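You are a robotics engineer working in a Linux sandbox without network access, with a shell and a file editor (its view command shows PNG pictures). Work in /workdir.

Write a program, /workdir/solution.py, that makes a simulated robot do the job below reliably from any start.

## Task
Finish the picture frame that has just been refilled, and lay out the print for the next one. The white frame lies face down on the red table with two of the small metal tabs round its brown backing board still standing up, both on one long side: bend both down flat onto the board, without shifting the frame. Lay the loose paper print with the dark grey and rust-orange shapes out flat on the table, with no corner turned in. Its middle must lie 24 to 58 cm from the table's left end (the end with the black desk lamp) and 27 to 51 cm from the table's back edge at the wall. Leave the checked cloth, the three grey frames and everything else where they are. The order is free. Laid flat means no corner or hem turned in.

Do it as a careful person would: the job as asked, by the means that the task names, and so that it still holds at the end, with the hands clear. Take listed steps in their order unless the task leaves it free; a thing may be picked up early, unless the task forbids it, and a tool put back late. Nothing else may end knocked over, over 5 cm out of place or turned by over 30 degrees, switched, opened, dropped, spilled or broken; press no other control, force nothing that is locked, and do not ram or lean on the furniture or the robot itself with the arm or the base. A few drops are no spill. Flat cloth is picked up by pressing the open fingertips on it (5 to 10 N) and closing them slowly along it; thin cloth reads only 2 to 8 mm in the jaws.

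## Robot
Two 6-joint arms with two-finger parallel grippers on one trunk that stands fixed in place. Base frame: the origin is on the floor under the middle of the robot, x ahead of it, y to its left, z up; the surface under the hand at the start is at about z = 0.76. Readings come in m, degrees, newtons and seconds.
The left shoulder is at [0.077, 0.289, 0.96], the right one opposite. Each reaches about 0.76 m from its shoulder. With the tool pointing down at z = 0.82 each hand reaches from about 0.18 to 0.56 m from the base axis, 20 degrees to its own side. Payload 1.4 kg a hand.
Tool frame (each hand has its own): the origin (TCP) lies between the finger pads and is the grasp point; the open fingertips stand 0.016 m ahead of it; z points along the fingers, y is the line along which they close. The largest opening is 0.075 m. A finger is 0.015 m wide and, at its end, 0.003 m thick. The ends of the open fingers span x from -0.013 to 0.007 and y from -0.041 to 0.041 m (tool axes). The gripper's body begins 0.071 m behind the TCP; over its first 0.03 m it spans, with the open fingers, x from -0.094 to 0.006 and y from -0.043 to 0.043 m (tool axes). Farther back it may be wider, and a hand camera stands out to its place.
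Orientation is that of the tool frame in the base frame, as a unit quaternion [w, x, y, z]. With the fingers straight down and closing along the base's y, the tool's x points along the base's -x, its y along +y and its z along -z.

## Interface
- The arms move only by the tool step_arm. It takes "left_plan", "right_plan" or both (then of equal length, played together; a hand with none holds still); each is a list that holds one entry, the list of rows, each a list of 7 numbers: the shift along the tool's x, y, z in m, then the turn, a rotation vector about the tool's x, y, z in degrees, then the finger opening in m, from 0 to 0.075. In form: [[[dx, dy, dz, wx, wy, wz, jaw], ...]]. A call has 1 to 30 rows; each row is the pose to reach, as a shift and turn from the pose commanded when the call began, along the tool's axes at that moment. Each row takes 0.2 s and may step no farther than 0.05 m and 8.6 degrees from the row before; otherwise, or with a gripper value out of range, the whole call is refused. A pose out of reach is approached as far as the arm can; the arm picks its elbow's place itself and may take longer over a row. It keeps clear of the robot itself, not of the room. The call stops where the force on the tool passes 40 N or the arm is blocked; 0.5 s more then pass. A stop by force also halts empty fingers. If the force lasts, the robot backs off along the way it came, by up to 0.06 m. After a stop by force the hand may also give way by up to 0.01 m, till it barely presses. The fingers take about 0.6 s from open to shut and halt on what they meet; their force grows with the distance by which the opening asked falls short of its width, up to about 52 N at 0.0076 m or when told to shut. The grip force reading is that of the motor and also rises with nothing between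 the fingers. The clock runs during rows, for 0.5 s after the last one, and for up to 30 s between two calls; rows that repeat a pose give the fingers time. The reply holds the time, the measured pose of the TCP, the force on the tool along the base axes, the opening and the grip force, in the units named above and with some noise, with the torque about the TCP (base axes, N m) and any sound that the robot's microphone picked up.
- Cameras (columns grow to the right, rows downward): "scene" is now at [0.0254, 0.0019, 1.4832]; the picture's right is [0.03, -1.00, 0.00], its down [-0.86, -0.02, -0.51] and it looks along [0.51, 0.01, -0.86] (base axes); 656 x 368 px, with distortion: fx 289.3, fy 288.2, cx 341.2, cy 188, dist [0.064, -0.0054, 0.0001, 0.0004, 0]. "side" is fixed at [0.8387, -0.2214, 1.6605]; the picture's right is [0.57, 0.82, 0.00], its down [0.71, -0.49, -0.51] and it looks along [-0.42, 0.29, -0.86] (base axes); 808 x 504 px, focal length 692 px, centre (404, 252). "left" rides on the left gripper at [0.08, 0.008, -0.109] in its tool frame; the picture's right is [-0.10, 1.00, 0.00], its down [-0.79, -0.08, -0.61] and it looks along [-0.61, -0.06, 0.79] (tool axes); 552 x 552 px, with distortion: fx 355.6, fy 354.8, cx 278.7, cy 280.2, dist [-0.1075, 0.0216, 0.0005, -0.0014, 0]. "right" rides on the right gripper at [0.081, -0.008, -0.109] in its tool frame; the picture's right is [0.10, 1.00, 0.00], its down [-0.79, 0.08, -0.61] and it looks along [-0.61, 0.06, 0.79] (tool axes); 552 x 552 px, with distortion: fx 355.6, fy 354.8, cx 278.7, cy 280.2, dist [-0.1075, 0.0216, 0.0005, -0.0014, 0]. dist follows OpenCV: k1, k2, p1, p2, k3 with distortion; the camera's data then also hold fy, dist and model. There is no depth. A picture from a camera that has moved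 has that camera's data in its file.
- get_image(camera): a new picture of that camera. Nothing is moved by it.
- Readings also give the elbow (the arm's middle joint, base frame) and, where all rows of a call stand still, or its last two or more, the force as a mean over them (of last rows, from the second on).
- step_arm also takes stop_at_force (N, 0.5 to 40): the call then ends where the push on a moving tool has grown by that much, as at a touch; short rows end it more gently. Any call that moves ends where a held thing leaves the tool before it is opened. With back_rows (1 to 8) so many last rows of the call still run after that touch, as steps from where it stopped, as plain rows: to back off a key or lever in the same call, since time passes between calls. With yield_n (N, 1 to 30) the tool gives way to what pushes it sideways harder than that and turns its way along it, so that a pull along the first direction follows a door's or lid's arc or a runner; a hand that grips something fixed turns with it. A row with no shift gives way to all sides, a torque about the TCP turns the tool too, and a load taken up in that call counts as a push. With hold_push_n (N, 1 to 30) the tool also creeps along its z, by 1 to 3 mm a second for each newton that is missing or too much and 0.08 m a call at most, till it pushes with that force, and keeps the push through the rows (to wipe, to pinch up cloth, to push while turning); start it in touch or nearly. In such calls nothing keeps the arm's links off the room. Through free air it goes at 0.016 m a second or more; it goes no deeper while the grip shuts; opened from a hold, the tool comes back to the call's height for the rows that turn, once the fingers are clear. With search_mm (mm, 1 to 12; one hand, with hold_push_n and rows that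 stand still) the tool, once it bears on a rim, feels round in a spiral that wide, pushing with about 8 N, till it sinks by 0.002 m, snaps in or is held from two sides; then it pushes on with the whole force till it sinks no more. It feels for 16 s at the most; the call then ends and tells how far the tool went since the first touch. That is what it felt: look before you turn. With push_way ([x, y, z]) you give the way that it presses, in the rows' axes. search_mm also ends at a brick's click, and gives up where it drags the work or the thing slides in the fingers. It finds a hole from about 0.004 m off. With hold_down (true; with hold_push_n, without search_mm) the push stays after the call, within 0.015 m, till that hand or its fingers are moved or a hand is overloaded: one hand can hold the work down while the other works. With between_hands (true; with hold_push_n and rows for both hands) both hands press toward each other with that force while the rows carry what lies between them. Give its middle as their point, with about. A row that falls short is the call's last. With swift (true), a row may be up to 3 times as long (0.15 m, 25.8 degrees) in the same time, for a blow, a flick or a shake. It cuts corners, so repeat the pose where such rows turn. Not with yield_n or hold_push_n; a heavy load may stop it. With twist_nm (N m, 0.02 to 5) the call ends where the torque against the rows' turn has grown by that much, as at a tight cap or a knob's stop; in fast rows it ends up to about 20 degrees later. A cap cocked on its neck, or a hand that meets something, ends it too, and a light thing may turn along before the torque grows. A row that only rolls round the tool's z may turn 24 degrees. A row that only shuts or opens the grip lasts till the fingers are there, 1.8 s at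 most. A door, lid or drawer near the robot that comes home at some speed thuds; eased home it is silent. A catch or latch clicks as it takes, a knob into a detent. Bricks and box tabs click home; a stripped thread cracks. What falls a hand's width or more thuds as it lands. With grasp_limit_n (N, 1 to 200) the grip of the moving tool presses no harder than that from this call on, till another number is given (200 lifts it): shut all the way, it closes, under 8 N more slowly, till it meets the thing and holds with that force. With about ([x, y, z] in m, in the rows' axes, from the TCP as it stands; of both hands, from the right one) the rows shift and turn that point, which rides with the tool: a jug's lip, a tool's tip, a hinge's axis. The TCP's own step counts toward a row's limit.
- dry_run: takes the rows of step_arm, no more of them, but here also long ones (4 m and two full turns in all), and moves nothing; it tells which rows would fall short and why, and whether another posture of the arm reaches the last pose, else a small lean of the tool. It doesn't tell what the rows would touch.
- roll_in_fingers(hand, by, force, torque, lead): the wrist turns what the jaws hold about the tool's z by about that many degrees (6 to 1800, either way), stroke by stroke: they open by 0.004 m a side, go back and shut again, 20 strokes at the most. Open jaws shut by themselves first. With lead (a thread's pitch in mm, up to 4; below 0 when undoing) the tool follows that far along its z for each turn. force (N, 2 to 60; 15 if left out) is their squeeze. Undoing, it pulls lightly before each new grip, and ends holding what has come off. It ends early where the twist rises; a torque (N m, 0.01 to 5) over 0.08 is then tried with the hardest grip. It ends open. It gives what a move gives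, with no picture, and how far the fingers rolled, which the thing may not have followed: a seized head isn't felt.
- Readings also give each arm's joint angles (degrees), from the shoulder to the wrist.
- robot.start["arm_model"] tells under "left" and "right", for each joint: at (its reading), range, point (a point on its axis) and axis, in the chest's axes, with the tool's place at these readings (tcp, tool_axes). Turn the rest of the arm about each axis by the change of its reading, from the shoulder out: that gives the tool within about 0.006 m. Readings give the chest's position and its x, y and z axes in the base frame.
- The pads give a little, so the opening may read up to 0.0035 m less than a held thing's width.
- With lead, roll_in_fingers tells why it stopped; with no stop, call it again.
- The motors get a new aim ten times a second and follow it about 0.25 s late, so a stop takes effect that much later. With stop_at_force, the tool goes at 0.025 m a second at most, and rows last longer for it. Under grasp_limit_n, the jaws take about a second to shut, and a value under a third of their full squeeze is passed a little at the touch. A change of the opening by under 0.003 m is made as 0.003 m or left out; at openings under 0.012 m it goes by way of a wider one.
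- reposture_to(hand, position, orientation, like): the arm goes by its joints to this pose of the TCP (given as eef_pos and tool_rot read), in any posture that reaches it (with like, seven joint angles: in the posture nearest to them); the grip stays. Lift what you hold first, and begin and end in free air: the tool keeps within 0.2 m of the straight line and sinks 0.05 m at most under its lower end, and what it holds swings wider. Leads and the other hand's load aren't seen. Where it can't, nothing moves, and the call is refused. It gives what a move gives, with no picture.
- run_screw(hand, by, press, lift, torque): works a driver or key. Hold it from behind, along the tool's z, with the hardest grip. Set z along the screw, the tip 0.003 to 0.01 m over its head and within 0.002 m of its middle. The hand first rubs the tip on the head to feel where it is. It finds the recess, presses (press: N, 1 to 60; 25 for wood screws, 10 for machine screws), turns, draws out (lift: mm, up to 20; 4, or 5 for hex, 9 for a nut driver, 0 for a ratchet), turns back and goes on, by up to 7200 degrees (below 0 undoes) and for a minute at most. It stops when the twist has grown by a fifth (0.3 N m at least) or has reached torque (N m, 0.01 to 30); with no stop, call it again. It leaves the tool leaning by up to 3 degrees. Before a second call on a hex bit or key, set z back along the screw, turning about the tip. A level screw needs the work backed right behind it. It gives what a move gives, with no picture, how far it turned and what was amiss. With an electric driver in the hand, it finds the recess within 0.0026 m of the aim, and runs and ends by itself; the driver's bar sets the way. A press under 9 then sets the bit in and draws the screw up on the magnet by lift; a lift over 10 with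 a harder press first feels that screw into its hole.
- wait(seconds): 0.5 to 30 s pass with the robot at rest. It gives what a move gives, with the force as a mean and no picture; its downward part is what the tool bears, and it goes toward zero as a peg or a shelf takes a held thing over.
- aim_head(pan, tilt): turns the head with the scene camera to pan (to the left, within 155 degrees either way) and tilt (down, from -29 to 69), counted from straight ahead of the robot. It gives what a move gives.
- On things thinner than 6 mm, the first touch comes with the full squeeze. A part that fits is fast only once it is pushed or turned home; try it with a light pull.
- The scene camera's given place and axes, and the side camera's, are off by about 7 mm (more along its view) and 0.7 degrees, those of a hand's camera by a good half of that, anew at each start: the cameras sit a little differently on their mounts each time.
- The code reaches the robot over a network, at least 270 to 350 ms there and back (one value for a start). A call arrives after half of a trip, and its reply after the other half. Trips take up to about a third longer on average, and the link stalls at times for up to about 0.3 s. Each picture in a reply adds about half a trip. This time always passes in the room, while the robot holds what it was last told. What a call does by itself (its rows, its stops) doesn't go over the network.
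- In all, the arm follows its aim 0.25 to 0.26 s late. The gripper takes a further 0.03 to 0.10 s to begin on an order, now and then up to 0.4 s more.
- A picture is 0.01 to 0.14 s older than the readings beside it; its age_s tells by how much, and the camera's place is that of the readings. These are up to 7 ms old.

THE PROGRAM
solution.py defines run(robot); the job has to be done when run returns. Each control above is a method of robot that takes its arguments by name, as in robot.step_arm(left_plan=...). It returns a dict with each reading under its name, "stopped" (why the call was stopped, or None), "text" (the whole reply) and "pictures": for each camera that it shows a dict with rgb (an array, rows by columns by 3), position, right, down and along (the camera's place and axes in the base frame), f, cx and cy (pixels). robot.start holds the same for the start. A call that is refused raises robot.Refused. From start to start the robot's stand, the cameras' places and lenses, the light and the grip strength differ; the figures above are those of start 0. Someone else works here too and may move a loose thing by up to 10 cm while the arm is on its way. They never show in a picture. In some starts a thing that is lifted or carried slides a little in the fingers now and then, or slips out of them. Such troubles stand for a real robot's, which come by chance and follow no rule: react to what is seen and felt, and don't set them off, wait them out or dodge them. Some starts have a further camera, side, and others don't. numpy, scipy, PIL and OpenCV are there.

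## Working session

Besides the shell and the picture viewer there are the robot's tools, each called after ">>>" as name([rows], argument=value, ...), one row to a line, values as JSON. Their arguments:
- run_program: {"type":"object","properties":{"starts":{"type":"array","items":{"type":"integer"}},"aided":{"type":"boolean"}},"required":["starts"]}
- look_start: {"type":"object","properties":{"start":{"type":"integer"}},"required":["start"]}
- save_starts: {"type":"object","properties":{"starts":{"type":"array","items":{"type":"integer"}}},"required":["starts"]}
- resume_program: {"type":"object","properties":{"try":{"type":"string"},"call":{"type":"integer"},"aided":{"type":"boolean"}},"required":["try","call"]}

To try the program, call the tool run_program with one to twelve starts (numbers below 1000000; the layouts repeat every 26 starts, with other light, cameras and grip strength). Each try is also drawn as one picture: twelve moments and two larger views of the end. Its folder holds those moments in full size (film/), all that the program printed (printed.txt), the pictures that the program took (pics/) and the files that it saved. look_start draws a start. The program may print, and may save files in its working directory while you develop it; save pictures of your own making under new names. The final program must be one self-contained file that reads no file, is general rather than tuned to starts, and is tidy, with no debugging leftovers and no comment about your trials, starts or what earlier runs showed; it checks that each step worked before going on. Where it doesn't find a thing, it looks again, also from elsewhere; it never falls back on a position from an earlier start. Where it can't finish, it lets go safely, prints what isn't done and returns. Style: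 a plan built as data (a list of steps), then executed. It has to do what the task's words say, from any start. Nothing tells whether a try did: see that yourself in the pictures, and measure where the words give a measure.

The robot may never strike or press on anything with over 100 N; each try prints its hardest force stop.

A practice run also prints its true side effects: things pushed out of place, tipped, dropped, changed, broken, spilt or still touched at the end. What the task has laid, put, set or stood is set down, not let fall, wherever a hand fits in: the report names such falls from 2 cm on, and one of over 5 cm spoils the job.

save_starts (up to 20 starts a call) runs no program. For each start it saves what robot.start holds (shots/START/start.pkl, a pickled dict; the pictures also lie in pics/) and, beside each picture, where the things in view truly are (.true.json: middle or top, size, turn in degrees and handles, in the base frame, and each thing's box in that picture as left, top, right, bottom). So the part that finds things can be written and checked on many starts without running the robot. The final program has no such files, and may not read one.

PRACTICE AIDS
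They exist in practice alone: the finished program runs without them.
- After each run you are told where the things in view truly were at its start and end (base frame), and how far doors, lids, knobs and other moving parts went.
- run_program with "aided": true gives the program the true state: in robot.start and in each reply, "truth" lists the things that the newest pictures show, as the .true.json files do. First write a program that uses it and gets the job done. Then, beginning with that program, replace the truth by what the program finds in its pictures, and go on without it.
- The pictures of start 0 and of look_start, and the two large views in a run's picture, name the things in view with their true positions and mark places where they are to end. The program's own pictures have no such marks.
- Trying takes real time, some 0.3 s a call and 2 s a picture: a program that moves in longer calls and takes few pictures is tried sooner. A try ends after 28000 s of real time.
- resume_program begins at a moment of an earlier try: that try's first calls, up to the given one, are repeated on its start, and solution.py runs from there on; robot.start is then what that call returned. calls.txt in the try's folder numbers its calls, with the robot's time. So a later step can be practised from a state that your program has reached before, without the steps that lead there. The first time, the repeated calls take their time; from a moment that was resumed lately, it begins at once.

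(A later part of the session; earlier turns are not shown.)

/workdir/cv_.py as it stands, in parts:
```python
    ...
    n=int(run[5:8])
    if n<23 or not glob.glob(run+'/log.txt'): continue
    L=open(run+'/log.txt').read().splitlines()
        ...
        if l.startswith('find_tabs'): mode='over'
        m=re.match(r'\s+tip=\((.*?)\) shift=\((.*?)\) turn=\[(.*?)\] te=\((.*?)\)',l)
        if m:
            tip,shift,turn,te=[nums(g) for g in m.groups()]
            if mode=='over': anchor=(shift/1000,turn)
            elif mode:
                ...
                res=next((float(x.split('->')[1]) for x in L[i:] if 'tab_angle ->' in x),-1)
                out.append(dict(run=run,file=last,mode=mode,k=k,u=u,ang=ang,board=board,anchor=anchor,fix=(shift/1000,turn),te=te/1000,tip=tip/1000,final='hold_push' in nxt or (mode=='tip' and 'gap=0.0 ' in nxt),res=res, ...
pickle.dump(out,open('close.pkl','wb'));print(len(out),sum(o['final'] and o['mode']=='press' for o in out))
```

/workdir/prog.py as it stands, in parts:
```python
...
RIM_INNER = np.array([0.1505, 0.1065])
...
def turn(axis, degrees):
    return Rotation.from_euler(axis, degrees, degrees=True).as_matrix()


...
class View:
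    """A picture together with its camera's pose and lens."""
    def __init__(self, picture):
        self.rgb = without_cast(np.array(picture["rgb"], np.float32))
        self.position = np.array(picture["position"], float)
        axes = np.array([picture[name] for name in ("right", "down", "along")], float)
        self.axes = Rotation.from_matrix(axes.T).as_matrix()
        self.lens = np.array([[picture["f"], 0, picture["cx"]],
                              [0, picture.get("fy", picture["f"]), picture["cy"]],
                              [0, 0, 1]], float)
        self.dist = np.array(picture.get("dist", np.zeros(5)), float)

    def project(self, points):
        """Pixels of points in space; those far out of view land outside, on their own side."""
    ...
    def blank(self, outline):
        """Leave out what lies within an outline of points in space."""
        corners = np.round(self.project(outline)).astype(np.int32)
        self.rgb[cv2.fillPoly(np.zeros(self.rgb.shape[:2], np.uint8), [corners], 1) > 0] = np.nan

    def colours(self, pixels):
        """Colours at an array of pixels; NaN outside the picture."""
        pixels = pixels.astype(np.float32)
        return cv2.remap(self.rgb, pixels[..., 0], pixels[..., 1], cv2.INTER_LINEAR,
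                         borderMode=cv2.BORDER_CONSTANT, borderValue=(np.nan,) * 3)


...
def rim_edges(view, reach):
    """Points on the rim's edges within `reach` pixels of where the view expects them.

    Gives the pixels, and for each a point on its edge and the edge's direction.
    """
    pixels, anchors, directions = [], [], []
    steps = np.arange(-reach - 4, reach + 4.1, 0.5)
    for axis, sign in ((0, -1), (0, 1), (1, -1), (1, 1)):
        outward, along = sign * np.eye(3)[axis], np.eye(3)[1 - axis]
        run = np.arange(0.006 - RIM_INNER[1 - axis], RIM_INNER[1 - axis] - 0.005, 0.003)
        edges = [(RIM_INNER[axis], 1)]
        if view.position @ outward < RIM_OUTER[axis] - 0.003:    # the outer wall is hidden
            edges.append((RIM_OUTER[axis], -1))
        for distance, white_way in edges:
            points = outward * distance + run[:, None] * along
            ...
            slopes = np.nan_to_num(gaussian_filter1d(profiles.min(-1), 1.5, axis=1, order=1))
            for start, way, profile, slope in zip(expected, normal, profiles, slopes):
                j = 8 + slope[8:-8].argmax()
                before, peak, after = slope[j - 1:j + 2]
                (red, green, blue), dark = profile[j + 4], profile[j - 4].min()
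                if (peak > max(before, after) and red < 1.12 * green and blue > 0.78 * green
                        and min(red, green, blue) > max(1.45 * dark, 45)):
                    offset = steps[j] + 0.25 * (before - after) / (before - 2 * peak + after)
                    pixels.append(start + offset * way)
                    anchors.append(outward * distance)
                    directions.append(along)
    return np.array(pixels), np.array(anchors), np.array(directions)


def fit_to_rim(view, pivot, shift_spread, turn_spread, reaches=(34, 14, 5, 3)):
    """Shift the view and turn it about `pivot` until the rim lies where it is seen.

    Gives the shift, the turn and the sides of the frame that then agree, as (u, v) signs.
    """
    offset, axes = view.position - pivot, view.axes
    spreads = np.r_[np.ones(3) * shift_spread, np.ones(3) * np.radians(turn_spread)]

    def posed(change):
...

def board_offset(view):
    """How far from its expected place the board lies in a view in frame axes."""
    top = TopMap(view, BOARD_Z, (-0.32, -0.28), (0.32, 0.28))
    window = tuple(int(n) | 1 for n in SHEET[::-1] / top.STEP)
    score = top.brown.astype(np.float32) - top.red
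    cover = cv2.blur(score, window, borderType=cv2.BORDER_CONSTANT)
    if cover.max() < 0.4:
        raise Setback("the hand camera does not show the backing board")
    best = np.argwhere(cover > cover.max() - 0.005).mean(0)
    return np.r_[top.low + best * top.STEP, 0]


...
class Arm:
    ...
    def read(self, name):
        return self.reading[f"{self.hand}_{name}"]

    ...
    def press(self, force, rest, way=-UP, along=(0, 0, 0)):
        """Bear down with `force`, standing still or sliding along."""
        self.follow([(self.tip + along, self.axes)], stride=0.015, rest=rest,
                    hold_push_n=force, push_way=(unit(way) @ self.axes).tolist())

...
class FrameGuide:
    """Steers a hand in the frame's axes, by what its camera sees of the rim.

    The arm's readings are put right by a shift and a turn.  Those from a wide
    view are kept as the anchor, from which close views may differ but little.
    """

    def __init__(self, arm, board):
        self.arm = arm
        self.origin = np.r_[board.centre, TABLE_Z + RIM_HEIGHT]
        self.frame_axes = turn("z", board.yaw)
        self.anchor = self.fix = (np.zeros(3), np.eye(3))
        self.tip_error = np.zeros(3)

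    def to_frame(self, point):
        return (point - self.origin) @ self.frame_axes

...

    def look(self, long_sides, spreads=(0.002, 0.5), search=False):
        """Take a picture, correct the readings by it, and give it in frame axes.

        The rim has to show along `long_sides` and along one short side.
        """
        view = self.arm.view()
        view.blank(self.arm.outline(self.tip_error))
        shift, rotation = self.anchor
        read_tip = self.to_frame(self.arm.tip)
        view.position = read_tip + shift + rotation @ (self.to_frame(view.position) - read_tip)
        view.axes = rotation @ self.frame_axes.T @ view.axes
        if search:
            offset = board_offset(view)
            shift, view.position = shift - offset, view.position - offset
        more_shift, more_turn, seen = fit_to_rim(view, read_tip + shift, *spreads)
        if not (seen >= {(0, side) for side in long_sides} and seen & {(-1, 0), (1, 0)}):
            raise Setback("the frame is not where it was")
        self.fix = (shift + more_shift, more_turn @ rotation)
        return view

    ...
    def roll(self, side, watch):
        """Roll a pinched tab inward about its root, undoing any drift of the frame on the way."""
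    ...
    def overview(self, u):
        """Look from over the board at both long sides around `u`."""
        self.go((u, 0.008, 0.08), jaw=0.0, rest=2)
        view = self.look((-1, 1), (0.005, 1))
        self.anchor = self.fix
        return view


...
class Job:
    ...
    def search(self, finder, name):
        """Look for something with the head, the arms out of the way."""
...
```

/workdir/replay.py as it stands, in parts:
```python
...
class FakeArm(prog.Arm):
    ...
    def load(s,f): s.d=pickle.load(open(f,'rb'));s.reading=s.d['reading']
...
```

```bash
cd /workdir && cat > ce.py <<'EOF'
import sys,pickle,numpy as np,cv2,prog
from scipy.spatial.transform import Rotation
from scipy.ndimage import uniform_filter1d
np.set_printoptions(precision=1,suppress=True,linewidth=200)
C=pickle.load(open('close.pkl','rb'))
class FakeArm(prog.Arm):
    def __init__(s,d): s.hand='right';s.reading=d['reading'];s.d=d
    def view(s): return prog.View(s.d['pictures']['right'])
def guide_for(o):
    d=pickle.load(open(f"{o['run']}/{o['file']}.pkl",'rb'))
    g=prog.FrameGuide(FakeArm(d),prog.Rect(o['board'][0],None,o['board'][1]))
    g.anchor=g.fix=(o['anchor'][0],Rotation.from_rotvec(o['anchor'][1],degrees=True).as_matrix());g.tip_error=o['te']
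    return g,d
def seen_u(view,u,ang,raw):
    us=u+np.arange(-.016,.016,.0002);s=np.linspace(.002,.006,9)
    a=np.radians(ang)
    P=np.stack(np.broadcast_arrays(us[:,None],.1065-s*np.cos(a),-.004+s*np.sin(a)),-1)
    rgb=raw.colours(view.project(P))
    b=np.log(rgb[...,2]+4)
    bl=np.log((rgb[...,2]+4)/(rgb[...,0]+4))
    f=np.abs(b-np.median(b,0))+np.maximum(0,bl-np.median(bl,0))
    sc=uniform_filter1d(f.mean(1),25)
    sc2=sc-0.5*(np.roll(sc,28)+np.roll(sc,-28))
    j=30+sc2[30:-30].argmax()
    return (us[j]-u)*1000,sc2[j]
if __name__=='__main__':
  for o in C:
    if o['mode']!='press' or o['ang']>60 or not(o['k']==0 or o['final']): continue
    g,d=guide_for(o);raw=g.arm.view()
    try: v=g.look((1,))
    except Exception as e: print(o['run'],e);continue
    e,q=seen_u(v,o['u'],o['ang'],raw)
    dz=(g.fix[0]-g.anchor[0])*1000;dr=Rotation.from_matrix(g.fix[1]@g.anchor[1].T).as_rotvec(degrees=True)
    print(f"{o['run'][5:]:14s}{o['file'][:3]} u={o['u']*1000:4.0f} err={e:5.1f} q={q:.2f} d={dz} r={dr}",end='\n' if o['final'] else '  | ')
EOF
python ce.py | sed 's/| 0[0-9]*_start[0-9]* */| /' | cut -c1-170
```

```text
023_start14   p18 u=  75 err=  1.0 q=0.45 d=[ 0.8 -3.6 -0.7] r=[-0.9 -0.2  0.2]  | p20 u=  75 err=  1.2 q=0.23 d=[ 0.6 -2.6  0. ] r=[-0.9 -0.1  0.2]
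023_start14   p37 u= -75 err=  0.4 q=0.60 d=[-1.1 -5.4 -0. ] r=[-1.   0.1 -0. ]  | p40 u= -75 err=  0.6 q=0.13 d=[-1.1 -4.9  0.3] r=[-1.1 -0.1  0. ]
023_start15   p17 u=  75 err=  0.8 q=0.56 d=[ 0.4  0.5 -1.2] r=[-0.  -0.1  0.1]  | p20 u=  75 err=  0.6 q=0.29 d=[ 0.1  0.9 -0.7] r=[-0.1 -0.1  0.1]
023_start15   p34 u= -75 err=  0.2 q=0.50 d=[-0.8 -0.  -0.4] r=[-0.1  0.2 -0. ]  | p37 u= -75 err=  0.2 q=0.48 d=[-0.4  0.3 -0.6] r=[-0.1  0.1  0. ]
023_start16   p17 u=  75 err=  0.4 q=0.32 d=[ 1.   1.7 -1.3] r=[-0.4 -0.4  0.3]  | p19 u=  75 err=  0.8 q=0.25 d=[ 0.6  2.4 -1.7] r=[-0.4 -0.4  0.3]
023_start16   p34 u= -75 err= -0.0 q=0.65 d=[ 1.8  1.5 -0.5] r=[ 0.4 -0.4 -0.1]  | p37 u= -75 err=  0.4 q=0.21 d=[ 1.5  1.7 -0.8] r=[ 0.1 -0.2  0. ]
023_start16   p39 u= -75 err= -0.0 q=0.66 d=[ 1.5  1.3 -0. ] r=[ 0.5 -0.5  0.1]  | p41 u= -75 err=  0.2 q=0.34 d=[ 1.7  1.6 -0.6] r=[ 0.1 -0.2  0.1]
023_start17   p19 u=  75 err=  0.6 q=0.51 d=[-0.1 -4.7 -1. ] r=[-0.9 -0.1 -0. ]  | p21 u=  75 err=  0.6 q=0.30 d=[-0.3 -5.  -0.3] r=[-1.  -0.  -0.1]
023_start17   p37 u= -75 err=  0.6 q=0.44 d=[-2.6 -7.4  0.5] r=[-1.3  0.5  0. ]  | p40 u= -75 err=  0.2 q=0.13 d=[-2.7 -7.3 -0.2] r=[-1.2  0.1 -0. ]
023_start18   p19 u=  75 err=  0.8 q=0.16 d=[-0.4 -5.1  0.7] r=[-0.8 -0.2  0. ]  | p20 u=  75 err=  0.4 q=0.36 d=[-0.8 -4.3  1.5] r=[-0.7 -0.2  0. ]
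023_start18   p36 u= -75 err=  0.8 q=0.80 d=[-1.6 -7.5  0.7] r=[-1.2  0.4 -0.1]  | p39 u= -75 err=  0.6 q=0.26 d=[-1.8 -7.4  0.6] r=[-1.   0.1 -0. ]
023_start9    p19 u=  75 err=  1.8 q=0.44 d=[ 0.1 -5.2  0.6] r=[-0.7 -0.2  0.3]  | p20 u=  75 err=  2.6 q=0.29 d=[-2.1 -4.7 -0.2] r=[-0.6  0.   0.4]
023_start9    p37 u= -75 err=  0.8 q=0.52 d=[-0.1 -6.9  0.4] r=[-1.3 -0.3  0.1]  | p39 u= -75 err=  0.6 q=0.43 d=[ 0.1 -6.8  0.6] r=[-1.2 -0.3  0.1]
025_start10   p20 u=  75 err=-10.0 q=0.07 d=[-0.1 -3.2 -0.8] r=[-0.7 -0.1  0. ]  | p23 u=  75 err=  0.8 q=0.35 d=[-0.5 -2.1 -0.3] r=[-0.7 -0.2  0.1]
025_start10   p38 u= -75 err= -0.0 q=0.65 d=[-2.  -6.4 -1. ] r=[-0.4  0.2 -0.1]  | p39 u= -75 err= -0.0 q=0.30 d=[-1.6 -6.2 -0.7] r=[-0.2  0.1  0. ]
025_start17   p19 u=  75 err=  0.8 q=0.43 d=[ 0.2 -4.5 -0.9] r=[-0.9 -0.1 -0. ]  | p21 u=  75 err=  1.0 q=0.24 d=[-0.2 -4.1  0. ] r=[-1.  -0.1  0.1]
025_start17   p36 u= -75 err=  0.4 q=0.64 d=[-2.  -6.1  0.4] r=[-1.1  0.5  0. ]  | p39 u= -75 err=  0.4 q=0.45 d=[-1.7 -6.   0.1] r=[-1.1  0.3 -0. ]
025_start19   p17 u=  75 err=  1.0 q=0.06 d=[ 0.1 -1.2 -0.9] r=[ 0.3 -0.3  0.1]  | p21 u=  75 err=  0.2 q=0.61 d=[-0.6 -1.2 -0.6] r=[ 0.3 -0.3  0. ]
025_start19   p38 u= -75 err=  0.4 q=0.61 d=[-0.6 -2.  -0.3] r=[-0.3 -0.1 -0.1]  | p40 u= -75 err=  0.4 q=0.34 d=[-0.4 -1.3 -1.1] r=[-0.2 -0.2  0. ]
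025_start7    p19 u=  75 err=  1.4 q=0.12 d=[-1.7 -3.7 -0.6] r=[-0.7  0.1 -0.2]  | p20 u=  75 err=  0.2 q=0.32 d=[-1.9 -3.4  0.3] r=[-0.6  0.  -0.1]
025_start7    p36 u= -75 err=  0.6 q=0.77 d=[-2.8 -5.4  0.4] r=[-1.   0.9 -0.1]  | p39 u= -75 err=  0.4 q=0.37 d=[-2.6 -4.7  0.3] r=[-0.7  0.6 -0.1]
026_start13   p23 u=  75 err=  1.0 q=0.59 d=[ 1.   0.2 -0.3] r=[-0.  -0.3  0.1]  | p25 u=  75 err=  0.2 q=0.26 d=[ 0.5  1.4 -0.2] r=[-0.  -0.3  0.1]
026_start13   p38 u= -75 err=  0.4 q=0.58 d=[ 0.3 -0.  -0.5] r=[ 0.  -0.3 -0.2]  | p42 u= -75 err=  0.4 q=0.63 d=[ 0.6  1.1 -0.4] r=[ 0.  -0.2  0. ]
026_start13   p44 u= -75 err=  0.4 q=0.65 d=[ 0.3  0.1 -0.4] r=[ 0.  -0.2 -0.1]  | p48 u= -75 err=  0.2 q=0.29 d=[ 0.4  0.8 -0.7] r=[ 0.1 -0.2  0. ]
026_start20   p25 u=  75 err=  1.0 q=0.78 d=[ 1.2 -1.9  1.8] r=[-0.2 -0.5  0.4]  | p26 u=  75 err=  0.6 q=0.53 d=[0.2 0.  2.4] r=[-0.1 -0.4  0.5]
026_start20   p41 u= -75 err=  0.6 q=0.55 d=[-0.7 -3.5  0.4] r=[-0.6 -0.2 -0.1]  | p45 u= -75 err=  0.4 q=0.14 d=[-0.2 -2.2 -0.2] r=[-0.5 -0.4  0. ]
026_start6    p25 u=  75 err=  0.8 q=0.70 d=[-0.4 -0.4 -2.1] r=[ 0.6  0.  -0.2]  | p27 u=  75 err= -6.2 q=0.14 d=[-0.9  0.9 -1.7] r=[ 0.6  0.1 -0.2]
026_start6    p40 u= -75 err= -6.0 q=0.17 d=[-3.  -1.5 -0.3] r=[-0.2  0.4 -0.1]  | p41 u= -75 err=  1.4 q=0.19 d=[-2.9 -0.8 -1.3] r=[-0.   0.1 -0. ]
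027_start21   p14 u=  75 err=  4.4 q=0.10 d=[ 1.3 -3.3  0.4] r=[-0.8 -0.3  0.1]  | p16 u=  75 err=  4.0 q=0.15 d=[ 1.3 -1.8  0.5] r=[-0.8 -0.3  0.1]
027_start21   p18 u=  75 err=  3.0 q=0.45 d=[ 1.  -3.7 -0.2] r=[-0.8 -0.2  0. ]  | p31 u=  75 err=  1.0 q=0.33 d=[ 1.8 -3.6  0. ] r=[-0.8 -0.3  0.1]  | 027_start21   p33 
027_start21   p35 u=  75 err=  0.8 q=0.38 d=[ 1.8 -3.5 -0.2] r=[-0.8 -0.4  0. ]  | p37 u=  75 err=  1.0 q=0.30 d=[ 1.5 -2.  -0.2] r=[-0.8 -0.3  0.1]
027_start21   p50 u= -75 err=  0.8 q=0.58 d=[-0.4 -4.7  0.1] r=[-0.8 -0.1 -0.1]  | p52 u= -75 err=  0.8 q=0.31 d=[-0.4 -3.8 -0.2] r=[-0.7 -0.2 -0.1]
027_start3    p17 u=  75 err=  2.6 q=0.40 d=[0.7 0.6 0.2] r=[-0.6 -0.4  0.3]  | p19 u=  75 err=  2.6 q=0.32 d=[0.5 1.6 0.3] r=[-0.6 -0.3  0.3]
027_start3    p21 u=  75 err=  3.6 q=0.44 d=[ 0.   1.1 -0.8] r=[ 0.4 -0.2  0.1]  | p31 u=  75 err=  0.2 q=0.68 d=[1.1 1.3 0.3] r=[-0.6 -0.4  0.3]  | 027_start3    p33 u= 
027_start3    p46 u= -75 err=  0.4 q=0.58 d=[ 0.3  1.3 -0.8] r=[ 0.1 -0.3  0.1]  | p48 u= -75 err= -5.4 q=0.17 d=[ 0.1  1.3 -0.7] r=[ 0.1 -0.2  0.1]
034_start1002 p20 u=  75 err=  1.2 q=0.35 d=[-0.  -3.7  0.3] r=[-1.  -0.3  0.1]  | p22 u=  75 err=  1.0 q=0.39 d=[-0.3 -2.9  1. ] r=[-0.9 -0.3  0.2]
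034_start1002 p39 u= -75 err=  0.8 q=0.74 d=[-0.9 -5.1 -0.3] r=[-0.8 -0.  -0. ]  | p42 u= -75 err=  0.8 q=0.64 d=[-1.1 -4.5  0.1] r=[-0.6 -0.2  0. ]
034_start1011 p17 u=  75 err=-10.0 q=0.04 d=[-0.  -0.4 -1.6] r=[-0.2 -0.1 -0.3]  | p19 u=  75 err=  0.6 q=0.33 d=[-0.2  0.6 -1.4] r=[-0.1 -0.1 -0.2]
034_start1011 p35 u= -75 err= -0.0 q=0.21 d=[-1.3 -0.8 -0.1] r=[-0.1  0.3 -0.1]  | p37 u= -75 err= -0.0 q=0.38 d=[-1.3 -0.6 -0.6] r=[-0.1  0.1 -0. ]
034_start1015 p19 u=  75 err=  0.6 q=0.28 d=[ 0.5 -0.  -1.4] r=[-0.1 -0.2 -0. ]  | p20 u=  75 err=  1.6 q=0.13 d=[ 0.5  0.1 -0.4] r=[-0.1 -0.1 -0.1]
034_start1015 p35 u= -75 err= -0.0 q=0.62 d=[-0.9 -0.9 -0.4] r=[-0.3  0.4 -0.1]  | p38 u= -75 err= -0.4 q=0.38 d=[-0.7 -0.9 -0.6] r=[-0.2  0.3 -0. ]
034_start1022 p19 u=  75 err= -1.4 q=0.64 d=[-1.4  6.6 -4.3] r=[ 0.6  0.4 -0.3]  | p21 u=  75 err= -2.2 q=0.41 d=[-0.7  7.3 -5.5] r=[ 0.3  0.3 -0.3]
034_start1022 p37 u= -75 err= -0.4 q=0.67 d=[-0.5  8.3 -1.7] r=[1.5 0.4 0.3]  | p39 u= -75 err= -0.0 q=0.34 d=[-0.   7.4 -0.9] r=[1.2 0.4 0.2]
034_start1034 p20 u=  75 err= -0.0 q=0.48 d=[ 2.1 -3.4  1.8] r=[-0.3 -0.6  0.1]  | p24 u=  75 err= -0.4 q=0.47 d=[ 1.6 -2.7  2.3] r=[-0.3 -0.5  0.2]
034_start1034 p40 u= -75 err=  0.6 q=0.70 d=[ 2.5 -3.   0.5] r=[-0.7 -0.2 -0.1]  | p41 u= -75 err=  1.0 q=0.30 d=[ 2.5 -2.8  0.4] r=[-0.6 -0.2 -0. ]
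034_start1048 p17 u=  75 err= -2.0 q=0.63 d=[-2.3  8.4 -5.1] r=[ 0.6  0.2 -0.2]  | p18 u=  75 err= -2.8 q=0.54 d=[-1.3  7.8 -5.8] r=[ 0.3  0.1 -0.3]
034_start1048 p20 u=  75 err= -2.2 q=0.64 d=[-0.9  8.9 -4.1] r=[ 0.7  0.1 -0.4]  | p21 u=  75 err= -3.4 q=0.66 d=[-0.7  8.2 -4.8] r=[ 0.4  0.1 -0.4]
034_start1048 p23 u=  75 err= -3.0 q=0.62 d=[ 0.5  9.9 -2.5] r=[ 0.8 -0.1 -0.3]  | p27 u=  75 err= -4.0 q=0.89 d=[ 1.1  6.2 -3.4] r=[ 0.4 -0.  -0.7]
034_start1048 p29 u=  75 err= -5.0 q=0.75 d=[ 2.8 10.1  0. ] r=[ 1.  -0.3 -0.3]  | p33 u=  75 err= -6.4 q=1.00 d=[ 3.3  5.8 -0.5] r=[ 0.4 -0.  -1. ]
034_start1048 p35 u=  75 err= -6.4 q=0.68 d=[5.  9.1 2.2] r=[ 0.7 -0.5 -0.4]  | p38 u=  75 err= -8.2 q=0.97 d=[4.6 4.3 1.5] r=[ 0.3 -0.1 -1. ]
034_start1048 p63 u= -75 err=  0.2 q=0.81 d=[ 4.   8.5 -1.8] r=[ 1.9 -0.1 -0. ]  | p66 u= -75 err=  1.0 q=0.29 d=[ 4.1  7.3 -1.2] r=[ 1.1  0.5 -0.1]
034_start105  p19 u=  75 err=-10.0 q=0.08 d=[ 0.2 -0.1 -1.7] r=[-0.1 -0.1 -0.1]  | p20 u=  75 err=  1.0 q=0.40 d=[ 0.2 -0.3 -1.1] r=[-0.1 -0.1 -0.1]
034_start105  p34 u= -75 err= -0.4 q=0.59 d=[-0.8 -1.3 -0.5] r=[-0.1  0.4 -0. ]  | p37 u= -75 err= -0.6 q=0.49 d=[-1.1 -1.8 -1.1] r=[ 0.1  0.2 -0. ]
034_start1059 p17 u=  75 err=  0.6 q=0.58 d=[ 0.9 -0.8  0. ] r=[-0.  -0.3  0. ]  | p19 u=  75 err=  0.4 q=0.43 d=[ 0.1 -0.3  0.3] r=[-0.  -0.3  0.1]
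034_start1059 p34 u= -75 err=  0.4 q=0.57 d=[ 0.2 -1.7 -0.4] r=[-0.4  0.  -0.1]  | p37 u= -75 err=  0.4 q=0.35 d=[ 0.3 -1.8 -0.9] r=[-0.3 -0.  -0.1]
```

```bash
cd /workdir && cat > ce2.py <<'EOF'
from ce import *
from multiprocessing import Pool
SP=[(0.002,0.5),(0.004,0.5),(0.008,0.5),(0.015,0.5),(0.008,1.0),(0.008,0.3)]
def one(o):
    r=[]
    for sp in SP:
        g,d=guide_for(o);raw=g.arm.view()
        try: v=g.look((1,),sp)
        except Exception as e: r.append((np.nan,0,np.zeros(3)));continue
        e,q=seen_u(v,o['u'],o['ang'],raw);r.append((e,q,g.tip*1000))
    return r
O=[o for o in C if o['mode']=='press' and o['ang']<50 and (o['k']==0 or o['final'])]
with Pool(4) as p: R=p.map(one,O)
for sign in(1,-1):
  good=[(o,r) for o,r in zip(O,R) if r[0][1]>.22 and o['u']*sign>0]
  print('u sign',sign,len(good))
  for j,sp in enumerate(SP):
    e=np.array([r[j][0] for o,r in good if '1048' not in o['run'] and '1022' not in o['run']])
    print(sp,'mean %.2f sd %.2f min %.1f max %.1f'%(e.mean(),e.std(),e.min(),e.max()),'| hard',np.array([r[j][0] for o,r in good if '1048' in o['run'] or '1022' in o['run']]))
for o,r in zip(O,R):
    if o['final'] and o['u']>0: print(o['run'][5:],o['file'][:3],[f'{x[0]:.1f}' for x in r[:4]],r[0][2],r[2][2])
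EOF
nproc; time python ce2.py
```

```text
2
u sign 1 47
(0.002, 0.5) mean 0.74 sd 0.52 min -0.4 max 2.6 | hard [-1.4 -2.2 -2.  -2.8 -2.2 -3.4 -3.  -4.  -5.  -6.4 -6.4 -8.2]
(0.004, 0.5) mean 0.86 sd 0.58 min -0.6 max 1.6 | hard [-0.6 -0.8 -1.2 -1.6 -1.  -1.8 -1.2 -1.8 -2.2 -2.6 -3.4 -3.2]
(0.008, 0.5) mean 0.93 sd 0.84 min -1.4 max 2.2 | hard [ 0.2 -0.  -0.4 -1.   0.2 -1.2  0.2 -0.8  0.2 -1.  -0.6 -1.4]
(0.015, 0.5) mean 0.98 sd 0.95 min -1.6 max 2.4 | hard [ 0.6  0.2 -0.  -0.8  0.6 -0.8  0.6 -0.6  0.8 -0.6  0.2 -0.8]
(0.008, 1.0) mean 0.37 sd 0.95 min -2.0 max 1.8 | hard [ 0.4  0.2 -0.8 -1.2 -0.2 -1.2 -0.4 -1.2 -0.2 -1.4 -1.  -1.6]
(0.008, 0.3) mean 1.43 sd 0.84 min -0.6 max 2.6 | hard [-0.  -0.2 -0.4 -1.   0.2 -1.2  0.2 -1.   0.2 -1.  -0.6 -1.4]
u sign -1 39
(0.002, 0.5) mean 0.33 sd 0.36 min -0.6 max 1.0 | hard [-0.4 -0.   0.2  1. ]
(0.004, 0.5) mean 0.37 sd 0.46 min -0.8 max 1.2 | hard [-1.  -0.4 -0.2  0.8]
(0.008, 0.5) mean 0.42 sd 0.50 min -0.8 max 1.4 | hard [-1.2 -0.6 -0.4  0.6]
(0.015, 0.5) mean 0.42 sd 0.51 min -0.8 max 1.4 | hard [-1.2 -0.6 -0.4  0.6]
(0.008, 1.0) mean 0.21 sd 0.32 min -0.6 max 0.8 | hard [-0.2 -0.  -0.   1. ]
(0.008, 0.3) mean 0.67 sd 0.73 min -0.8 max 2.0 | hard [-2.  -1.4 -1.4  0.4]
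023_start14 p20 ['1.2', '1.2', '1.2', '1.2'] [75.5 97.7 11.2] [75.7 97.7 11.1]
023_start15 p20 ['0.6', '0.8', '1.0', '1.0'] [73.7 97.8 10.4] [74.4 97.9  9.7]
023_start16 p19 ['0.8', '1.4', '2.0', '2.0'] [74.3 98.6 12. ] [76.6 98.9 10. ]
023_start17 p21 ['0.6', '0.6', '0.4', '0.4'] [76.  97.6 11.6] [75.5 97.5 12. ]
023_start18 p20 ['0.4', '-0.4', '-0.8', '-1.0'] [73.8 98.2 11.9] [71.4 97.9 13.7]
023_start9 p20 ['2.6', '1.4', '0.8', '0.6'] [72.4 98.5 12. ] [69.2 98.1 14.2]
025_start10 p23 ['0.8', '0.6', '0.4', '0.4'] [75.6 97.7 11.3] [75.2 97.7 11.6]
025_start17 p21 ['1.0', '0.8', '0.6', '0.6'] [75.  98.2 11.7] [74.5 98.1 12.2]
025_start19 p21 ['0.2', '-0.0', '-0.0', '-0.0'] [75.9 95.9 11. ] [75.7 95.9 11.1]
025_start7 p20 ['0.2', '-0.6', '-1.4', '-1.6'] [73.5 98.1 10.7] [70.6 97.8 12.8]
026_start13 p25 ['0.2', '0.6', '0.8', '0.8'] [74.6 97.1 10. ] [75.6 97.3  9.2]
026_start20 p26 ['0.6', '-0.0', '-0.2', '-0.4'] [75.8 97.  11.4] [74.4 96.7 12.5]
027_start21 p33 ['1.2', '1.6', '2.0', '2.0'] [77.7 97.  10.7] [79.1 97.1  9.7]
027_start21 p37 ['1.0', '1.4', '1.8', '1.8'] [73.6 98.  10.8] [75.1 98.1  9.9]
027_start3 p33 ['0.2', '0.6', '0.6', '0.8'] [76.4 97.6  8.9] [77.1 97.7  8.4]
034_start1002 p22 ['1.0', '0.6', '0.4', '0.2'] [74.3 97.3 10.1] [73.  97.2 11. ]
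034_start1011 p19 ['0.6', '0.8', '0.8', '1.0'] [73.4 96.3  9.5] [74.1 96.4  9. ]
034_start1015 p20 ['1.6', '1.8', '2.0', '2.2'] [71.9 97.9 10.2] [72.8 98.   9.5]
034_start1022 p21 ['-2.2', '-0.8', '-0.0', '0.2'] [72.8 97.2  9.1] [77.5 98.   5.3]
034_start1034 p24 ['-0.4', '-0.2', '-0.4', '-0.4'] [75.  95.6 11.3] [74.9 95.5 11.6]
034_start1048 p18 ['-2.8', '-1.6', '-1.0', '-0.8'] [76.1 97.8 10.3] [80.  98.4  7. ]
034_start1048 p21 ['-3.4', '-1.8', '-1.2', '-0.8'] [73.7 97.8 12.9] [78.2 98.5  9.1]
034_start1048 p27 ['-4.0', '-1.8', '-0.8', '-0.6'] [75.3 97.1 10.3] [81.1 98.   5.8]
034_start1048 p33 ['-6.4', '-2.6', '-1.0', '-0.6'] [74.5 97.7 11.4] [83.9 99.   4.1]
034_start1048 p38 ['-8.2', '-3.2', '-1.4', '-0.8'] [74.1 96.6 10.8] [85.7 98.3  2.3]
034_start105 p20 ['1.0', '1.2', '1.2', '1.4'] [72.9 96.6 11. ] [73.6 96.7 10.5]
034_start1059 p19 ['0.4', '0.4', '0.4', '0.4'] [74.8 96.8 10.1] [74.7 96.7 10.3]
real	0m24.825s
user	0m47.553s
sys	0m1.048s
```

```bash
cd /workdir && cp prog.py prog_try.py && python - <<'EOF'
s=open('prog_try.py').read()
old=s[s.index("def fit_to_rim("):s.index("def board_offset(")]
new='''def fit_to_rim(view, pivot, shift_spread, turn_spread, reaches=(34, 14, 5, 3), glare=None):
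    offset, axes = view.position - pivot, view.axes
    spreads = np.r_[np.ones(3) * shift_spread, np.ones(3) * np.radians(turn_spread), GL[1]]

    def posed(change):
        rotation = Rotation.from_rotvec(change[3:6]).as_matrix()
        return pivot + change[:3] + rotation @ offset, rotation @ axes

    def misses(change):
        position, camera = posed(change)
        normals = np.cross(anchors - position, directions) @ camera
        return view.lens[0, 0] * (normals * rays).sum(1) / np.hypot(*normals.T[:2]) - sg*(GL[0]+change[6])

    change = np.zeros(7)
    for reach in reaches:
        pixels, anchors, directions = rim_edges(view, reach)
        if len(pixels) < 20:
            return change[:3], np.eye(3), set()
        rays = view.rays(pixels)
        inner = (abs(anchors[:,0])==RIM_INNER[0])|(abs(anchors[:,1])==RIM_INNER[1])
        sg = np.sign((np.cross(anchors - view.position, directions)*anchors).sum(1))*np.where(inner,-1,1)
        _, edge, counts = np.unique(anchors, axis=0, return_inverse=True, return_counts=True)
        trust = 5 / np.sqrt(np.maximum(counts[edge.ravel()], 20))
        for k in range(1, 5):
            weights = trust / np.hypot(1, misses(change) / max(0.5, reach / 2 / k))
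            change = least_squares(lambda c: np.r_[weights * misses(c), c / spreads], change,
                                   x_scale=[0.01] * 3 + [0.05] * 3+[1], method="lm").x
        view.position, view.axes = posed(change)
    agreeing = Counter(tuple(np.sign(anchor[:2])) for anchor in anchors[abs(misses(change)) < 1.2])
    sides = {side for side, count in agreeing.items() if count >= 10}
    m=misses(change)+sg*(GL[0]+change[6])
    GL[2]=GL[0]+change[6];GL[3]={tuple(a):round(float(np.median((m*sg)[(anchors==a).all(1)])),2) for a in np.unique(anchors,axis=0).tolist()}
    return change[:3], Rotation.from_rotvec(change[3:6]).as_matrix(), sides

GL=[0,1e-4,0,0]
'''
open('prog_try.py','w').write(s.replace(old,new))
s=open('cv_.py').read()
s=s.replace("if mode=='over': anchor=(shift/1000,turn)","if mode=='over': anchor=(shift/1000,turn);afile=last").replace("anchor=anchor,","anchor=anchor,afile=afile,")
open('cv_.py','w').write(s)
EOF
python cv_.py; cat > ce3.py <<'EOF'
import sys,prog_try;sys.modules['prog']=prog_try
from ce import *
GL=prog.GL
for o in C:
    if not(o['mode']=='press' and o['ang']<50 and o['final'] and o['u']>0): continue
    g,d=guide_for(dict(o,file=o['afile']));GL[:2]=0,2;g.look((-1,1),(.005,1));b=GL[2];det=GL[3];anchor=g.fix
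    r=[]
    for gl in((0,1e-4),(b,1e-4),(0,2)):
        g,d=guide_for(o);g.anchor=anchor;raw=g.arm.view();GL[:2]=gl
        v=g.look((1,),(.01,.7));r.append(seen_u(v,o['u'],o['ang'],raw)[0])
    print(o['run'][5:],o['file'][:3],'b=%.2f'%b,np.array(r),'own b %.2f'%GL[2],list(det.values()))
EOF
python ce3.py
```

```text
357 55
023_start14 p20 b=0.05 [1.  0.6 2.4] own b -0.13 [0.05, 0.04, 0.08, 0.05, -0.0, 0.01]
023_start15 p20 b=0.07 [1.  0.2 1.6] own b -0.06 [0.06, 0.06, 0.11, 0.1, 0.03, 0.04]
023_start16 p19 b=0.01 [1.4 1.4 3.4] own b -0.21 [-0.01, 0.01, 0.05, 0.05, -0.02, -0.02]
023_start17 p21 b=-0.03 [0.2 0.4 1.6] own b -0.17 [-0.04, -0.05, 0.0, 0.01, -0.04, -0.03]
023_start18 p20 b=-0.25 [-1.2  1.   2.4] own b -0.41 [-0.28, -0.25, -0.21, -0.22, -0.26, -0.25]
023_start9 p20 b=-0.12 [0.4 1.4 3. ] own b -0.27 [-0.16, -0.16, -0.07, -0.05, -0.12, -0.14]
025_start10 p23 b=-0.06 [0.2 0.6 2.2] own b -0.24 [-0.1, -0.09, -0.01, -0.01, -0.07, -0.07]
025_start17 p21 b=-0.03 [0.4 0.6 2. ] own b -0.19 [-0.03, -0.04, 0.02, -0.01, -0.03, -0.04]
025_start19 p21 b=-0.10 [-0.2  0.6  2. ] own b -0.27 [-0.12, -0.14, -0.07, -0.07, -0.11, -0.12]
025_start7 p20 b=-0.23 [-1.8  0.6  1. ] own b -0.31 [-0.29, -0.25, -0.2, -0.21, -0.21, -0.21]
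026_start13 p25 b=-0.01 [0.6 0.6 2.4] own b -0.21 [-0.01, -0.02, 0.01, 0.03, -0.02, -0.03]
026_start20 p26 b=-0.18 [-0.6  1.2  2.4] own b -0.34 [-0.2, -0.19, -0.17, -0.19, -0.17, -0.18]
027_start21 p33 b=0.09 [1.6 0.8 2.6] own b -0.10 [0.09, 0.09, 0.13, 0.12, 0.05, 0.06]
027_start21 p37 b=0.08 [1.4 0.8 2.6] own b -0.11 [0.07, 0.07, 0.12, 0.13, 0.03, 0.07]
027_start3 p33 b=-0.11 [0.4 1.2 2.4] own b -0.22 [-0.1, -0.1, -0.08, -0.07, -0.12, -0.13]
034_start1002 p22 b=-0.22 [-0.4  1.4  3.2] own b -0.42 [-0.24, -0.25, -0.17, -0.21, -0.2, -0.22]
034_start1011 p19 b=-0.01 [0.8 0.8 1.8] own b -0.11 [-0.03, -0.04, 0.04, 0.04, -0.02, -0.03]
034_start1015 p20 b=0.06 [2.  1.4 2.4] own b -0.05 [0.06, 0.06, 0.11, 0.11, -0.01, 0.01]
034_start1022 p21 b=0.06 [ 0.2 -0.4 -2. ] own b 0.27 [0.06, 0.04, 0.08, 0.09, 0.06, 0.08]
034_start1034 p24 b=-0.18 [-0.8  0.8  2.6] own b -0.37 [-0.18, -0.17, -0.15, -0.16, -0.22, -0.2]
034_start1048 p18 b=-0.13 [-1.   0.2 -1.6] own b 0.07 [-0.14, -0.14, -0.1, -0.12, -0.13, -0.12]
034_start1048 p21 b=-0.12 [-1.  -0.  -1.6] own b 0.06 [-0.12, -0.11, -0.1, -0.09, -0.13, -0.11]
034_start1048 p27 b=-0.13 [-0.8  0.2 -1.6] own b 0.07 [-0.14, -0.14, -0.12, -0.1, -0.16, -0.17]
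034_start1048 p33 b=-0.13 [-1.   0.2 -2.2] own b 0.13 [-0.16, -0.16, -0.09, -0.09, -0.11, -0.14]
034_start1048 p38 b=-0.13 [-1.2  0.2 -2.6] own b 0.16 [-0.17, -0.14, -0.11, -0.13, -0.12, -0.1]
034_start105 p20 b=0.07 [1.2 0.6 1.4] own b -0.02 [0.01, 0.04, 0.12, 0.12, 0.06, 0.08]
034_start1059 p19 b=-0.05 [0.2 0.6 1.8] own b -0.18 [-0.08, -0.04, -0.03, -0.05, -0.06, -0.08]
```

```bash
cd /workdir && python - <<'EOF'
s=open('prog.py').read()
def rep(a,b):
    global s
    assert s.count(a)==1,(s.count(a),a)
    s=s.replace(a,b)
rep('''from scipy.spatial.transform import Rotation
''','''from scipy.spatial.transform import Rotation
from scipy.stats import trim_mean
''')
rep('''        self.dist = np.array(picture.get("dist", np.zeros(5)), float)
''','''        self.dist = np.array(picture.get("dist", np.zeros(5)), float)
        self.edge_bias = 0.0    # pixels by which blur seems to move an edge toward its white side
''')
rep('''    Gives the pixels, and for each a point on its edge and the edge's direction.
    """
    pixels, anchors, directions = [], [], []
''','''    Gives the pixels, and for each a point on its edge, the edge's direction, and
    how far toward the white it was found.
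    """
    pixels, anchors, directions, offsets = [], [], [], []
''')
rep('''                    pixels.append(start + offset * way)
                    anchors.append(outward * distance)
                    directions.append(along)
    return np.array(pixels), np.array(anchors), np.array(directions)
''','''                    pixels.append(start + (offset - view.edge_bias) * way)
                    anchors.append(outward * distance)
                    directions.append(along)
                    offsets.append(offset)
    return np.array(pixels), np.array(anchors), np.array(directions), np.array(offsets)
''')
rep("pixels, anchors, directions = rim_edges(view, reach)","pixels, anchors, directions, _ = rim_edges(view, reach)")
rep('''    The arm's readings are put right by a shift and a turn.  Those from a wide
    view are kept as the anchor, from which close views may differ but little.
''','''    The arm's readings are put right by a shift and a turn.  Those from a wide
    view are kept as the anchor, from which close views start.  These show just
    one corner and tell distance by the rim's width, so the wide view also
    measures how much the lens's blur alters that width.
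''')
rep('''        self.tip_error = np.zeros(3)

''','''        self.tip_error = np.zeros(3)
        self.edge_bias = 0.0

''')
rep("spreads=(0.002, 0.5), search=False","spreads=(0.008, 0.6), search=False")
rep('''        view = self.arm.view()
        view.blank(''','''        view = self.arm.view()
        view.edge_bias = self.edge_bias
        view.blank(''')
rep('''        view = self.look((-1, 1), (0.005, 1))
        self.anchor = self.fix
''','''        view = self.look((-1, 1), (0.008, 1))
        self.anchor, self.edge_bias = self.fix, trim_mean(rim_edges(view, 2)[3], 0.1)
''')
open('prog.py','w').write(s)
EOF
cat > ce4.py <<'EOF'
from ce import *
from multiprocessing import Pool
SP=[(0.002,0.5),(0.005,0.5),(0.008,0.6),(0.012,0.6),(0.008,1.0)]
def one(o):
    g,d=guide_for(dict(o,file=o['afile']));v=g.look((-1,1),(.008,1));b=prog.trim_mean(prog.rim_edges(v,2)[3],.1);anchor=g.fix
    r=[]
    for sp in SP:
        g,d=guide_for(o);g.anchor=anchor;g.edge_bias=b;raw=g.arm.view()
        try: v=g.look((1,),sp)
        except Exception as e: r.append((np.nan,0,np.zeros(3),np.zeros(3),b));continue
        e,q=seen_u(v,o['u'],o['ang'],raw) if o['mode']=='press' and o['ang']<50 else (0,0)
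        r.append((e,q,g.tip*1000,g.fix[0]*1000,b))
    return r
with Pool(2) as p: R=p.map(one,C)
print('failed',[(o['run'],o['file']) for o,r in zip(C,R) if np.isnan(r[2][0])])
for sign in(1,-1):
  good=[(o,r) for o,r in zip(C,R) if r[0][1]>.22 and o['u']*sign>0]
  print('u sign',sign,len(good))
  for j,sp in enumerate(SP):
    e=np.array([r[j][0] for o,r in good])
    dd=np.array([R[i][j][3]-R[i-1][j][3] for i in range(1,len(C)) if C[i]['k']>1 and C[i]['u']*sign>0])
    print(sp,'mean %.2f sd %.2f min %.1f max %.1f'%(e.mean(),e.std(),e.min(),e.max()),'look-to-look sd',dd.std(0).round(2).tolist())
for o,r in zip(C,R):
    if o['final'] and o['mode']=='tip' and o['u']>0: print(o['run'][5:],o['file'][:3],'b %.2f'%r[0][4],o['tip']*1000,r[2][2],'->',round(o['res']))
EOF
time python ce4.py
```

```text
failed []
u sign 1 64
(0.002, 0.5) mean -0.92 sd 2.75 min -8.2 max 2.8 look-to-look sd [0.17, 0.3, 0.18]
(0.005, 0.5) mean 0.55 sd 0.97 min -1.2 max 2.2 look-to-look sd [0.4, 0.31, 0.27]
(0.008, 0.6) mean 0.82 sd 0.69 min -0.8 max 2.2 look-to-look sd [0.45, 0.31, 0.3]
(0.012, 0.6) mean 0.95 sd 0.66 min -0.6 max 2.4 look-to-look sd [0.48, 0.31, 0.32]
(0.008, 1.0) mean 0.55 sd 0.55 min -0.6 max 1.8 look-to-look sd [0.42, 0.31, 0.32]
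u sign -1 53
(0.002, 0.5) mean 0.34 sd 0.31 min -0.4 max 0.8 look-to-look sd [0.19, 0.5, 0.31]
(0.005, 0.5) mean 0.35 sd 0.42 min -0.8 max 1.2 look-to-look sd [0.19, 0.51, 0.39]
(0.008, 0.6) mean 0.32 sd 0.35 min -0.6 max 1.0 look-to-look sd [0.19, 0.5, 0.4]
(0.012, 0.6) mean 0.32 sd 0.36 min -0.6 max 1.2 look-to-look sd [0.19, 0.5, 0.39]
(0.008, 1.0) mean 0.25 sd 0.23 min -0.2 max 0.8 look-to-look sd [0.18, 0.5, 0.37]
023_start14 p09 b -0.06 [ 74.4 106.8   2.5] [ 74.3 106.8   2.5] -> 42
023_start15 p09 b -0.08 [ 75.6 107.7   3.5] [ 76.  107.7   3.1] -> 40
023_start16 p09 b 0.00 [ 73.8 107.2   4.2] [ 76.9 107.4   2.8] -> 40
023_start17 p09 b 0.03 [ 74.4 106.6   2.8] [ 75.  106.7   2.3] -> 42
023_start18 p09 b 0.25 [ 74.3 107.3   3. ] [ 76.3 107.5   1.4] -> 40
023_start9 p09 b 0.10 [ 75.1 105.6   2.7] [ 77.3 105.7   1.5] -> 40
025_start10 p10 b 0.06 [ 76.2 106.5   2.9] [ 76.5 106.5   2.4] -> 42
025_start17 p09 b 0.02 [ 73.8 106.7   2.1] [ 73.9 106.7   1.9] -> 41
025_start19 p09 b 0.09 [ 74.1 107.1   1. ] [ 75.7 107.2  -0. ] -> 38
025_start7 p09 b 0.23 [ 74.7 106.1   3.3] [ 76.3 106.2   1.7] -> 43
026_start13 p15 b 0.02 [ 75.6 106.3   2.6] [ 77.  106.4   1.7] -> 40
026_start20 p15 b 0.16 [ 76.4 106.9   3.2] [ 78.9 107.    1.7] -> 36
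026_start6 p15 b -0.01 [ 74.8 107.2   5.3] [ 75.  107.3   5.3] -> 55
027_start21 p09 b -0.08 [ 76.9 105.8   2.7] [ 77.7 105.9   2.1] -> 55
027_start3 p11 b 0.11 [ 75.2 105.8   3.1] [ 77.5 106.    2. ] -> 55
034_start1002 p10 b 0.23 [ 75.  105.9   2.8] [ 77.8 106.1   0.9] -> 39
034_start1011 p09 b -0.01 [ 73.1 105.7   2.4] [ 74.  105.8   1.8] -> 38
034_start1015 p09 b -0.05 [ 74.2 106.8   1.7] [ 74.7 106.8   1.3] -> 44
034_start1022 p09 b -0.10 [ 75.5 106.1   3.2] [ 76.2 106.2   3.2] -> 42
034_start1034 p10 b 0.16 [ 75.2 106.    4. ] [ 78.5 106.2   1.9] -> 40
034_start1048 p09 b 0.10 [ 76.2 105.3   2.8] [ 78.5 105.5   1.8] -> 41
034_start105 p09 b -0.06 [ 74.8 106.6   2.2] [ 75.1 106.6   1.9] -> 40
034_start1059 p09 b 0.06 [ 73.7 106.7   1. ] [ 75.4 106.8  -0.2] -> 39
real	1m19.120s
user	2m30.416s
sys	0m3.315s
```

```bash
cd /workdir && python - <<'EOF'
s=open('prog.py').read()
s=s.replace("spreads=(0.008, 0.6), search=False","spreads=(0.008, 1), search=False").replace("self.look((-1, 1), (0.008, 1))","self.look((-1, 1))")
open('prog.py','w').write(s)
import glob,re,numpy as np
for run in sorted(glob.glob('runs/034*')+glob.glob('runs/025*')+glob.glob('runs/023_start9')+glob.glob('runs/027*')):
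    L=[l for l in open(run+'/log.txt').read().splitlines() if re.match(r'\s+\[\d+\] r ',l)]
    P=lambda l:np.array([float(x) for x in re.search(r'p=\((.*?)\)',l).group(1).split()])
    for i,l in enumerate(L):
        if 'hold_push' in l:
            print(run[5:],P(L[i-1]).round(),'press',(P(l)-P(L[i-1])).round(1),'rise',(P(L[i+1])-P(l)).round(1),re.search(r'F=\[.*?\]',l).group(0),re.search(r'!!.{60}',L[i+1]).group(0) if '!!' in L[i+1] else '')
EOF
grep -m3 -n "hold_push" runs/034_start1048/calls.txt | cut -c1-400
```

```text
023_start9 [ 527. -238.  811.] press [ -1.1  -5.3 -23.3] rise [-16.4  -1.9  16. ] F=[2.6, 1.9, 16.0] 
023_start9 [ 377. -240.  803.] press [  4.   -3.8 -17.7] rise [-15.1  -2.9  35. ] F=[1.7, 2.0, 20.1] 
025_start10 [ 425. -292.  804.] press [  3.4  -5.5 -18.8] rise [-15.   -1.8  26.5] F=[3.0, 1.7, 18.4] 
025_start10 [ 274. -292.  804.] press [ -1.5  -3.7 -17.7] rise [-10.7  -0.3  49.8] F=[0.7, 1.8, 21.5] 
025_start17 [ 424. -290.  804.] press [  2.9  -4.2 -19.2] rise [-17.4  -2.6  29.2] F=[1.7, 0.9, 19.3] 
025_start17 [ 275. -292.  803.] press [  3.3  -4.2 -16.6] rise [-11.   -1.   49.9] F=[1.8, 1.8, 22.2] 
025_start19 [ 477. -294.  803.] press [  1.6  -4.6 -17.1] rise [-17.   -2.1  16.5] F=[2.9, 0.7, 17.9] 
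025_start19 [ 322. -291.  802.] press [  4.3  -3.6 -15.7] rise [-12.1  -0.7  44. ] F=[1.6, 1.3, 22.0] 
025_start7 [ 425. -291.  803.] press [  3.1  -3.3 -17.9] rise [-16.9  -1.8  29.2] F=[3.5, 2.9, 19.5] 
025_start7 [ 271. -294.  802.] press [  3.7  -3.8 -14.8] rise [-11.5  -2.   49.1] F=[0.3, 2.5, 20.9] 
027_start21 [ 472. -295.  806.] press [ -0.9  -4.1 -22.2] rise [-13.1  -1.7  25.3] F=[3.3, 2.1, 17.3] 
027_start21 [ 477. -294.  804.] press [ -1.8  -4.7 -21.3] rise [-18.9  -0.4   8.4] F=[0.9, 2.0, 25.0] 
027_start21 [ 474. -292.  804.] press [  2.4  -5.8 -20.5] rise [-19.7  -0.6   8. ] F=[1.8, 1.3, 24.1] 
027_start21 [ 323. -291.  805.] press [  4.4  -6.4 -19.1] rise [-14.5  -1.5  42.2] F=[1.0, 1.3, 20.6] 
027_start3 [ 526. -245.  804.] press [ -4.2  -3.4 -17.9] rise [-10.9  -2.2  16.2] F=[2.2, 1.6, 16.3] 
027_start3 [ 527. -246.  801.] press [ -0.4  -4.2 -14.9] rise [-13.7  -2.9   9.2] F=[2.2, 0.9, 22.0] 
027_start3 [ 374. -242.  804.] press [  3.6  -6.2 -17.3] rise [-16.4  -2.8  32.9] F=[2.1, 0.3, 20.1] 
034_start1002 [ 476. -292.  802.] press [  2.8  -4.6 -17.2] rise [-18.7  -1.   17.3] F=[1.5, 1.0, 18.3] 
034_start1002 [ 325. -294.  803.] press [  4.   -4.  -17.1] rise [-13.2  -0.2  44.8] F=[1.7, 1.6, 19.0] 
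034_start1011 [ 474. -294.  802.] press [  3.4  -3.8 -15.7] rise [-17.8  -0.4  16.3] F=[2.0, 1.2, 16.9] 
034_start1011 [ 327. -292.  804.] press [  3.1  -4.9 -17.2] rise [-10.7   0.   43. ] F=[3.3, 0.9, 21.1] 
034_start1015 [ 423. -291.  802.] press [  3.2  -4.9 -16.6] rise [-15.5  -1.   28.4] F=[1.5, 0.7, 17.3] 
034_start1015 [ 275. -292.  806.] press [  2.6  -5.4 -19.3] rise [-8.6 -1.5 49.5] F=[1.5, 1.3, 20.5] 
034_start1022 [ 469. -299.  802.] press [  2.4  -3.  -11.4] rise [-18.9  -1.4  10.3] F=[2.4, 1.0, 17.9] 
034_start1022 [ 323. -296.  810.] press [  2.4  -4.5 -17.5] rise [-10.7   0.4  33.1] F=[2.4, 1.3, 19.9] 
034_start1034 [ 478. -293.  803.] press [  2.5  -3.9 -16.7] rise [-15.5  -0.5  16.2] F=[3.2, 0.1, 17.1] 
034_start1034 [ 325. -293.  801.] press [ -0.1  -3.7 -14.6] rise [-11.1  -1.7  42.6] F=[1.6, 1.0, 18.2] 
034_start1048 [ 472. -298.  803.] press [  2.8  -1.7 -14.2] rise [-16.5  -2.2  17. ] F=[3.4, 2.2, 16.5] 
034_start1048 [ 462. -296.  805.] press [  3.8  -1.6 -16.5] rise [-17.6  -3.6   9.9] F=[1.9, 2.2, 22.1] 
034_start1048 [ 454. -295.  801.] press [  2.   -0.8 -12.6] rise [-12.9  -1.9   4. ] F=[0.5, 2.2, 25.5] 
034_start1048 [ 441. -294.  798.] press [  3.   -0.8 -10.5] rise [-13.9  -2.8   4. ] F=[0.5, 2.2, 26.8] 
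034_start1048 [ 431. -294.  796.] press [ 3.9 -0.5 -7.9] rise [-15.   -4.6   4.8] F=[-0.6, 2.2, 27.3] 
034_start1048 [ 258. -323.  807.] press [  3.3  -3.  -14.4] rise [-8.3 -1.4 40.2] F=[1.9, 2.1, 21.2] 
034_start105 [ 422. -292.  804.] press [  2.2  -4.4 -18.3] rise [-15.3  -0.7  28.4] F=[3.0, 1.3, 17.9] 
034_start105 [ 274. -294.  805.] press [  2.5  -4.5 -18.7] rise [-8.5 -1.  48.4] F=[1.4, 1.4, 19.7] 
034_start1059 [ 476. -294.  803.] press [  3.   -5.  -16.5] rise [-16.3  -1.7  14.4] F=[2.4, 1.3, 18.0] 
034_start1059 [ 321. -291.  802.] press [  4.2  -3.1 -15.4] rise [-12.5  -1.2  40.2] F=[2.5, 1.3, 21.0] 
```

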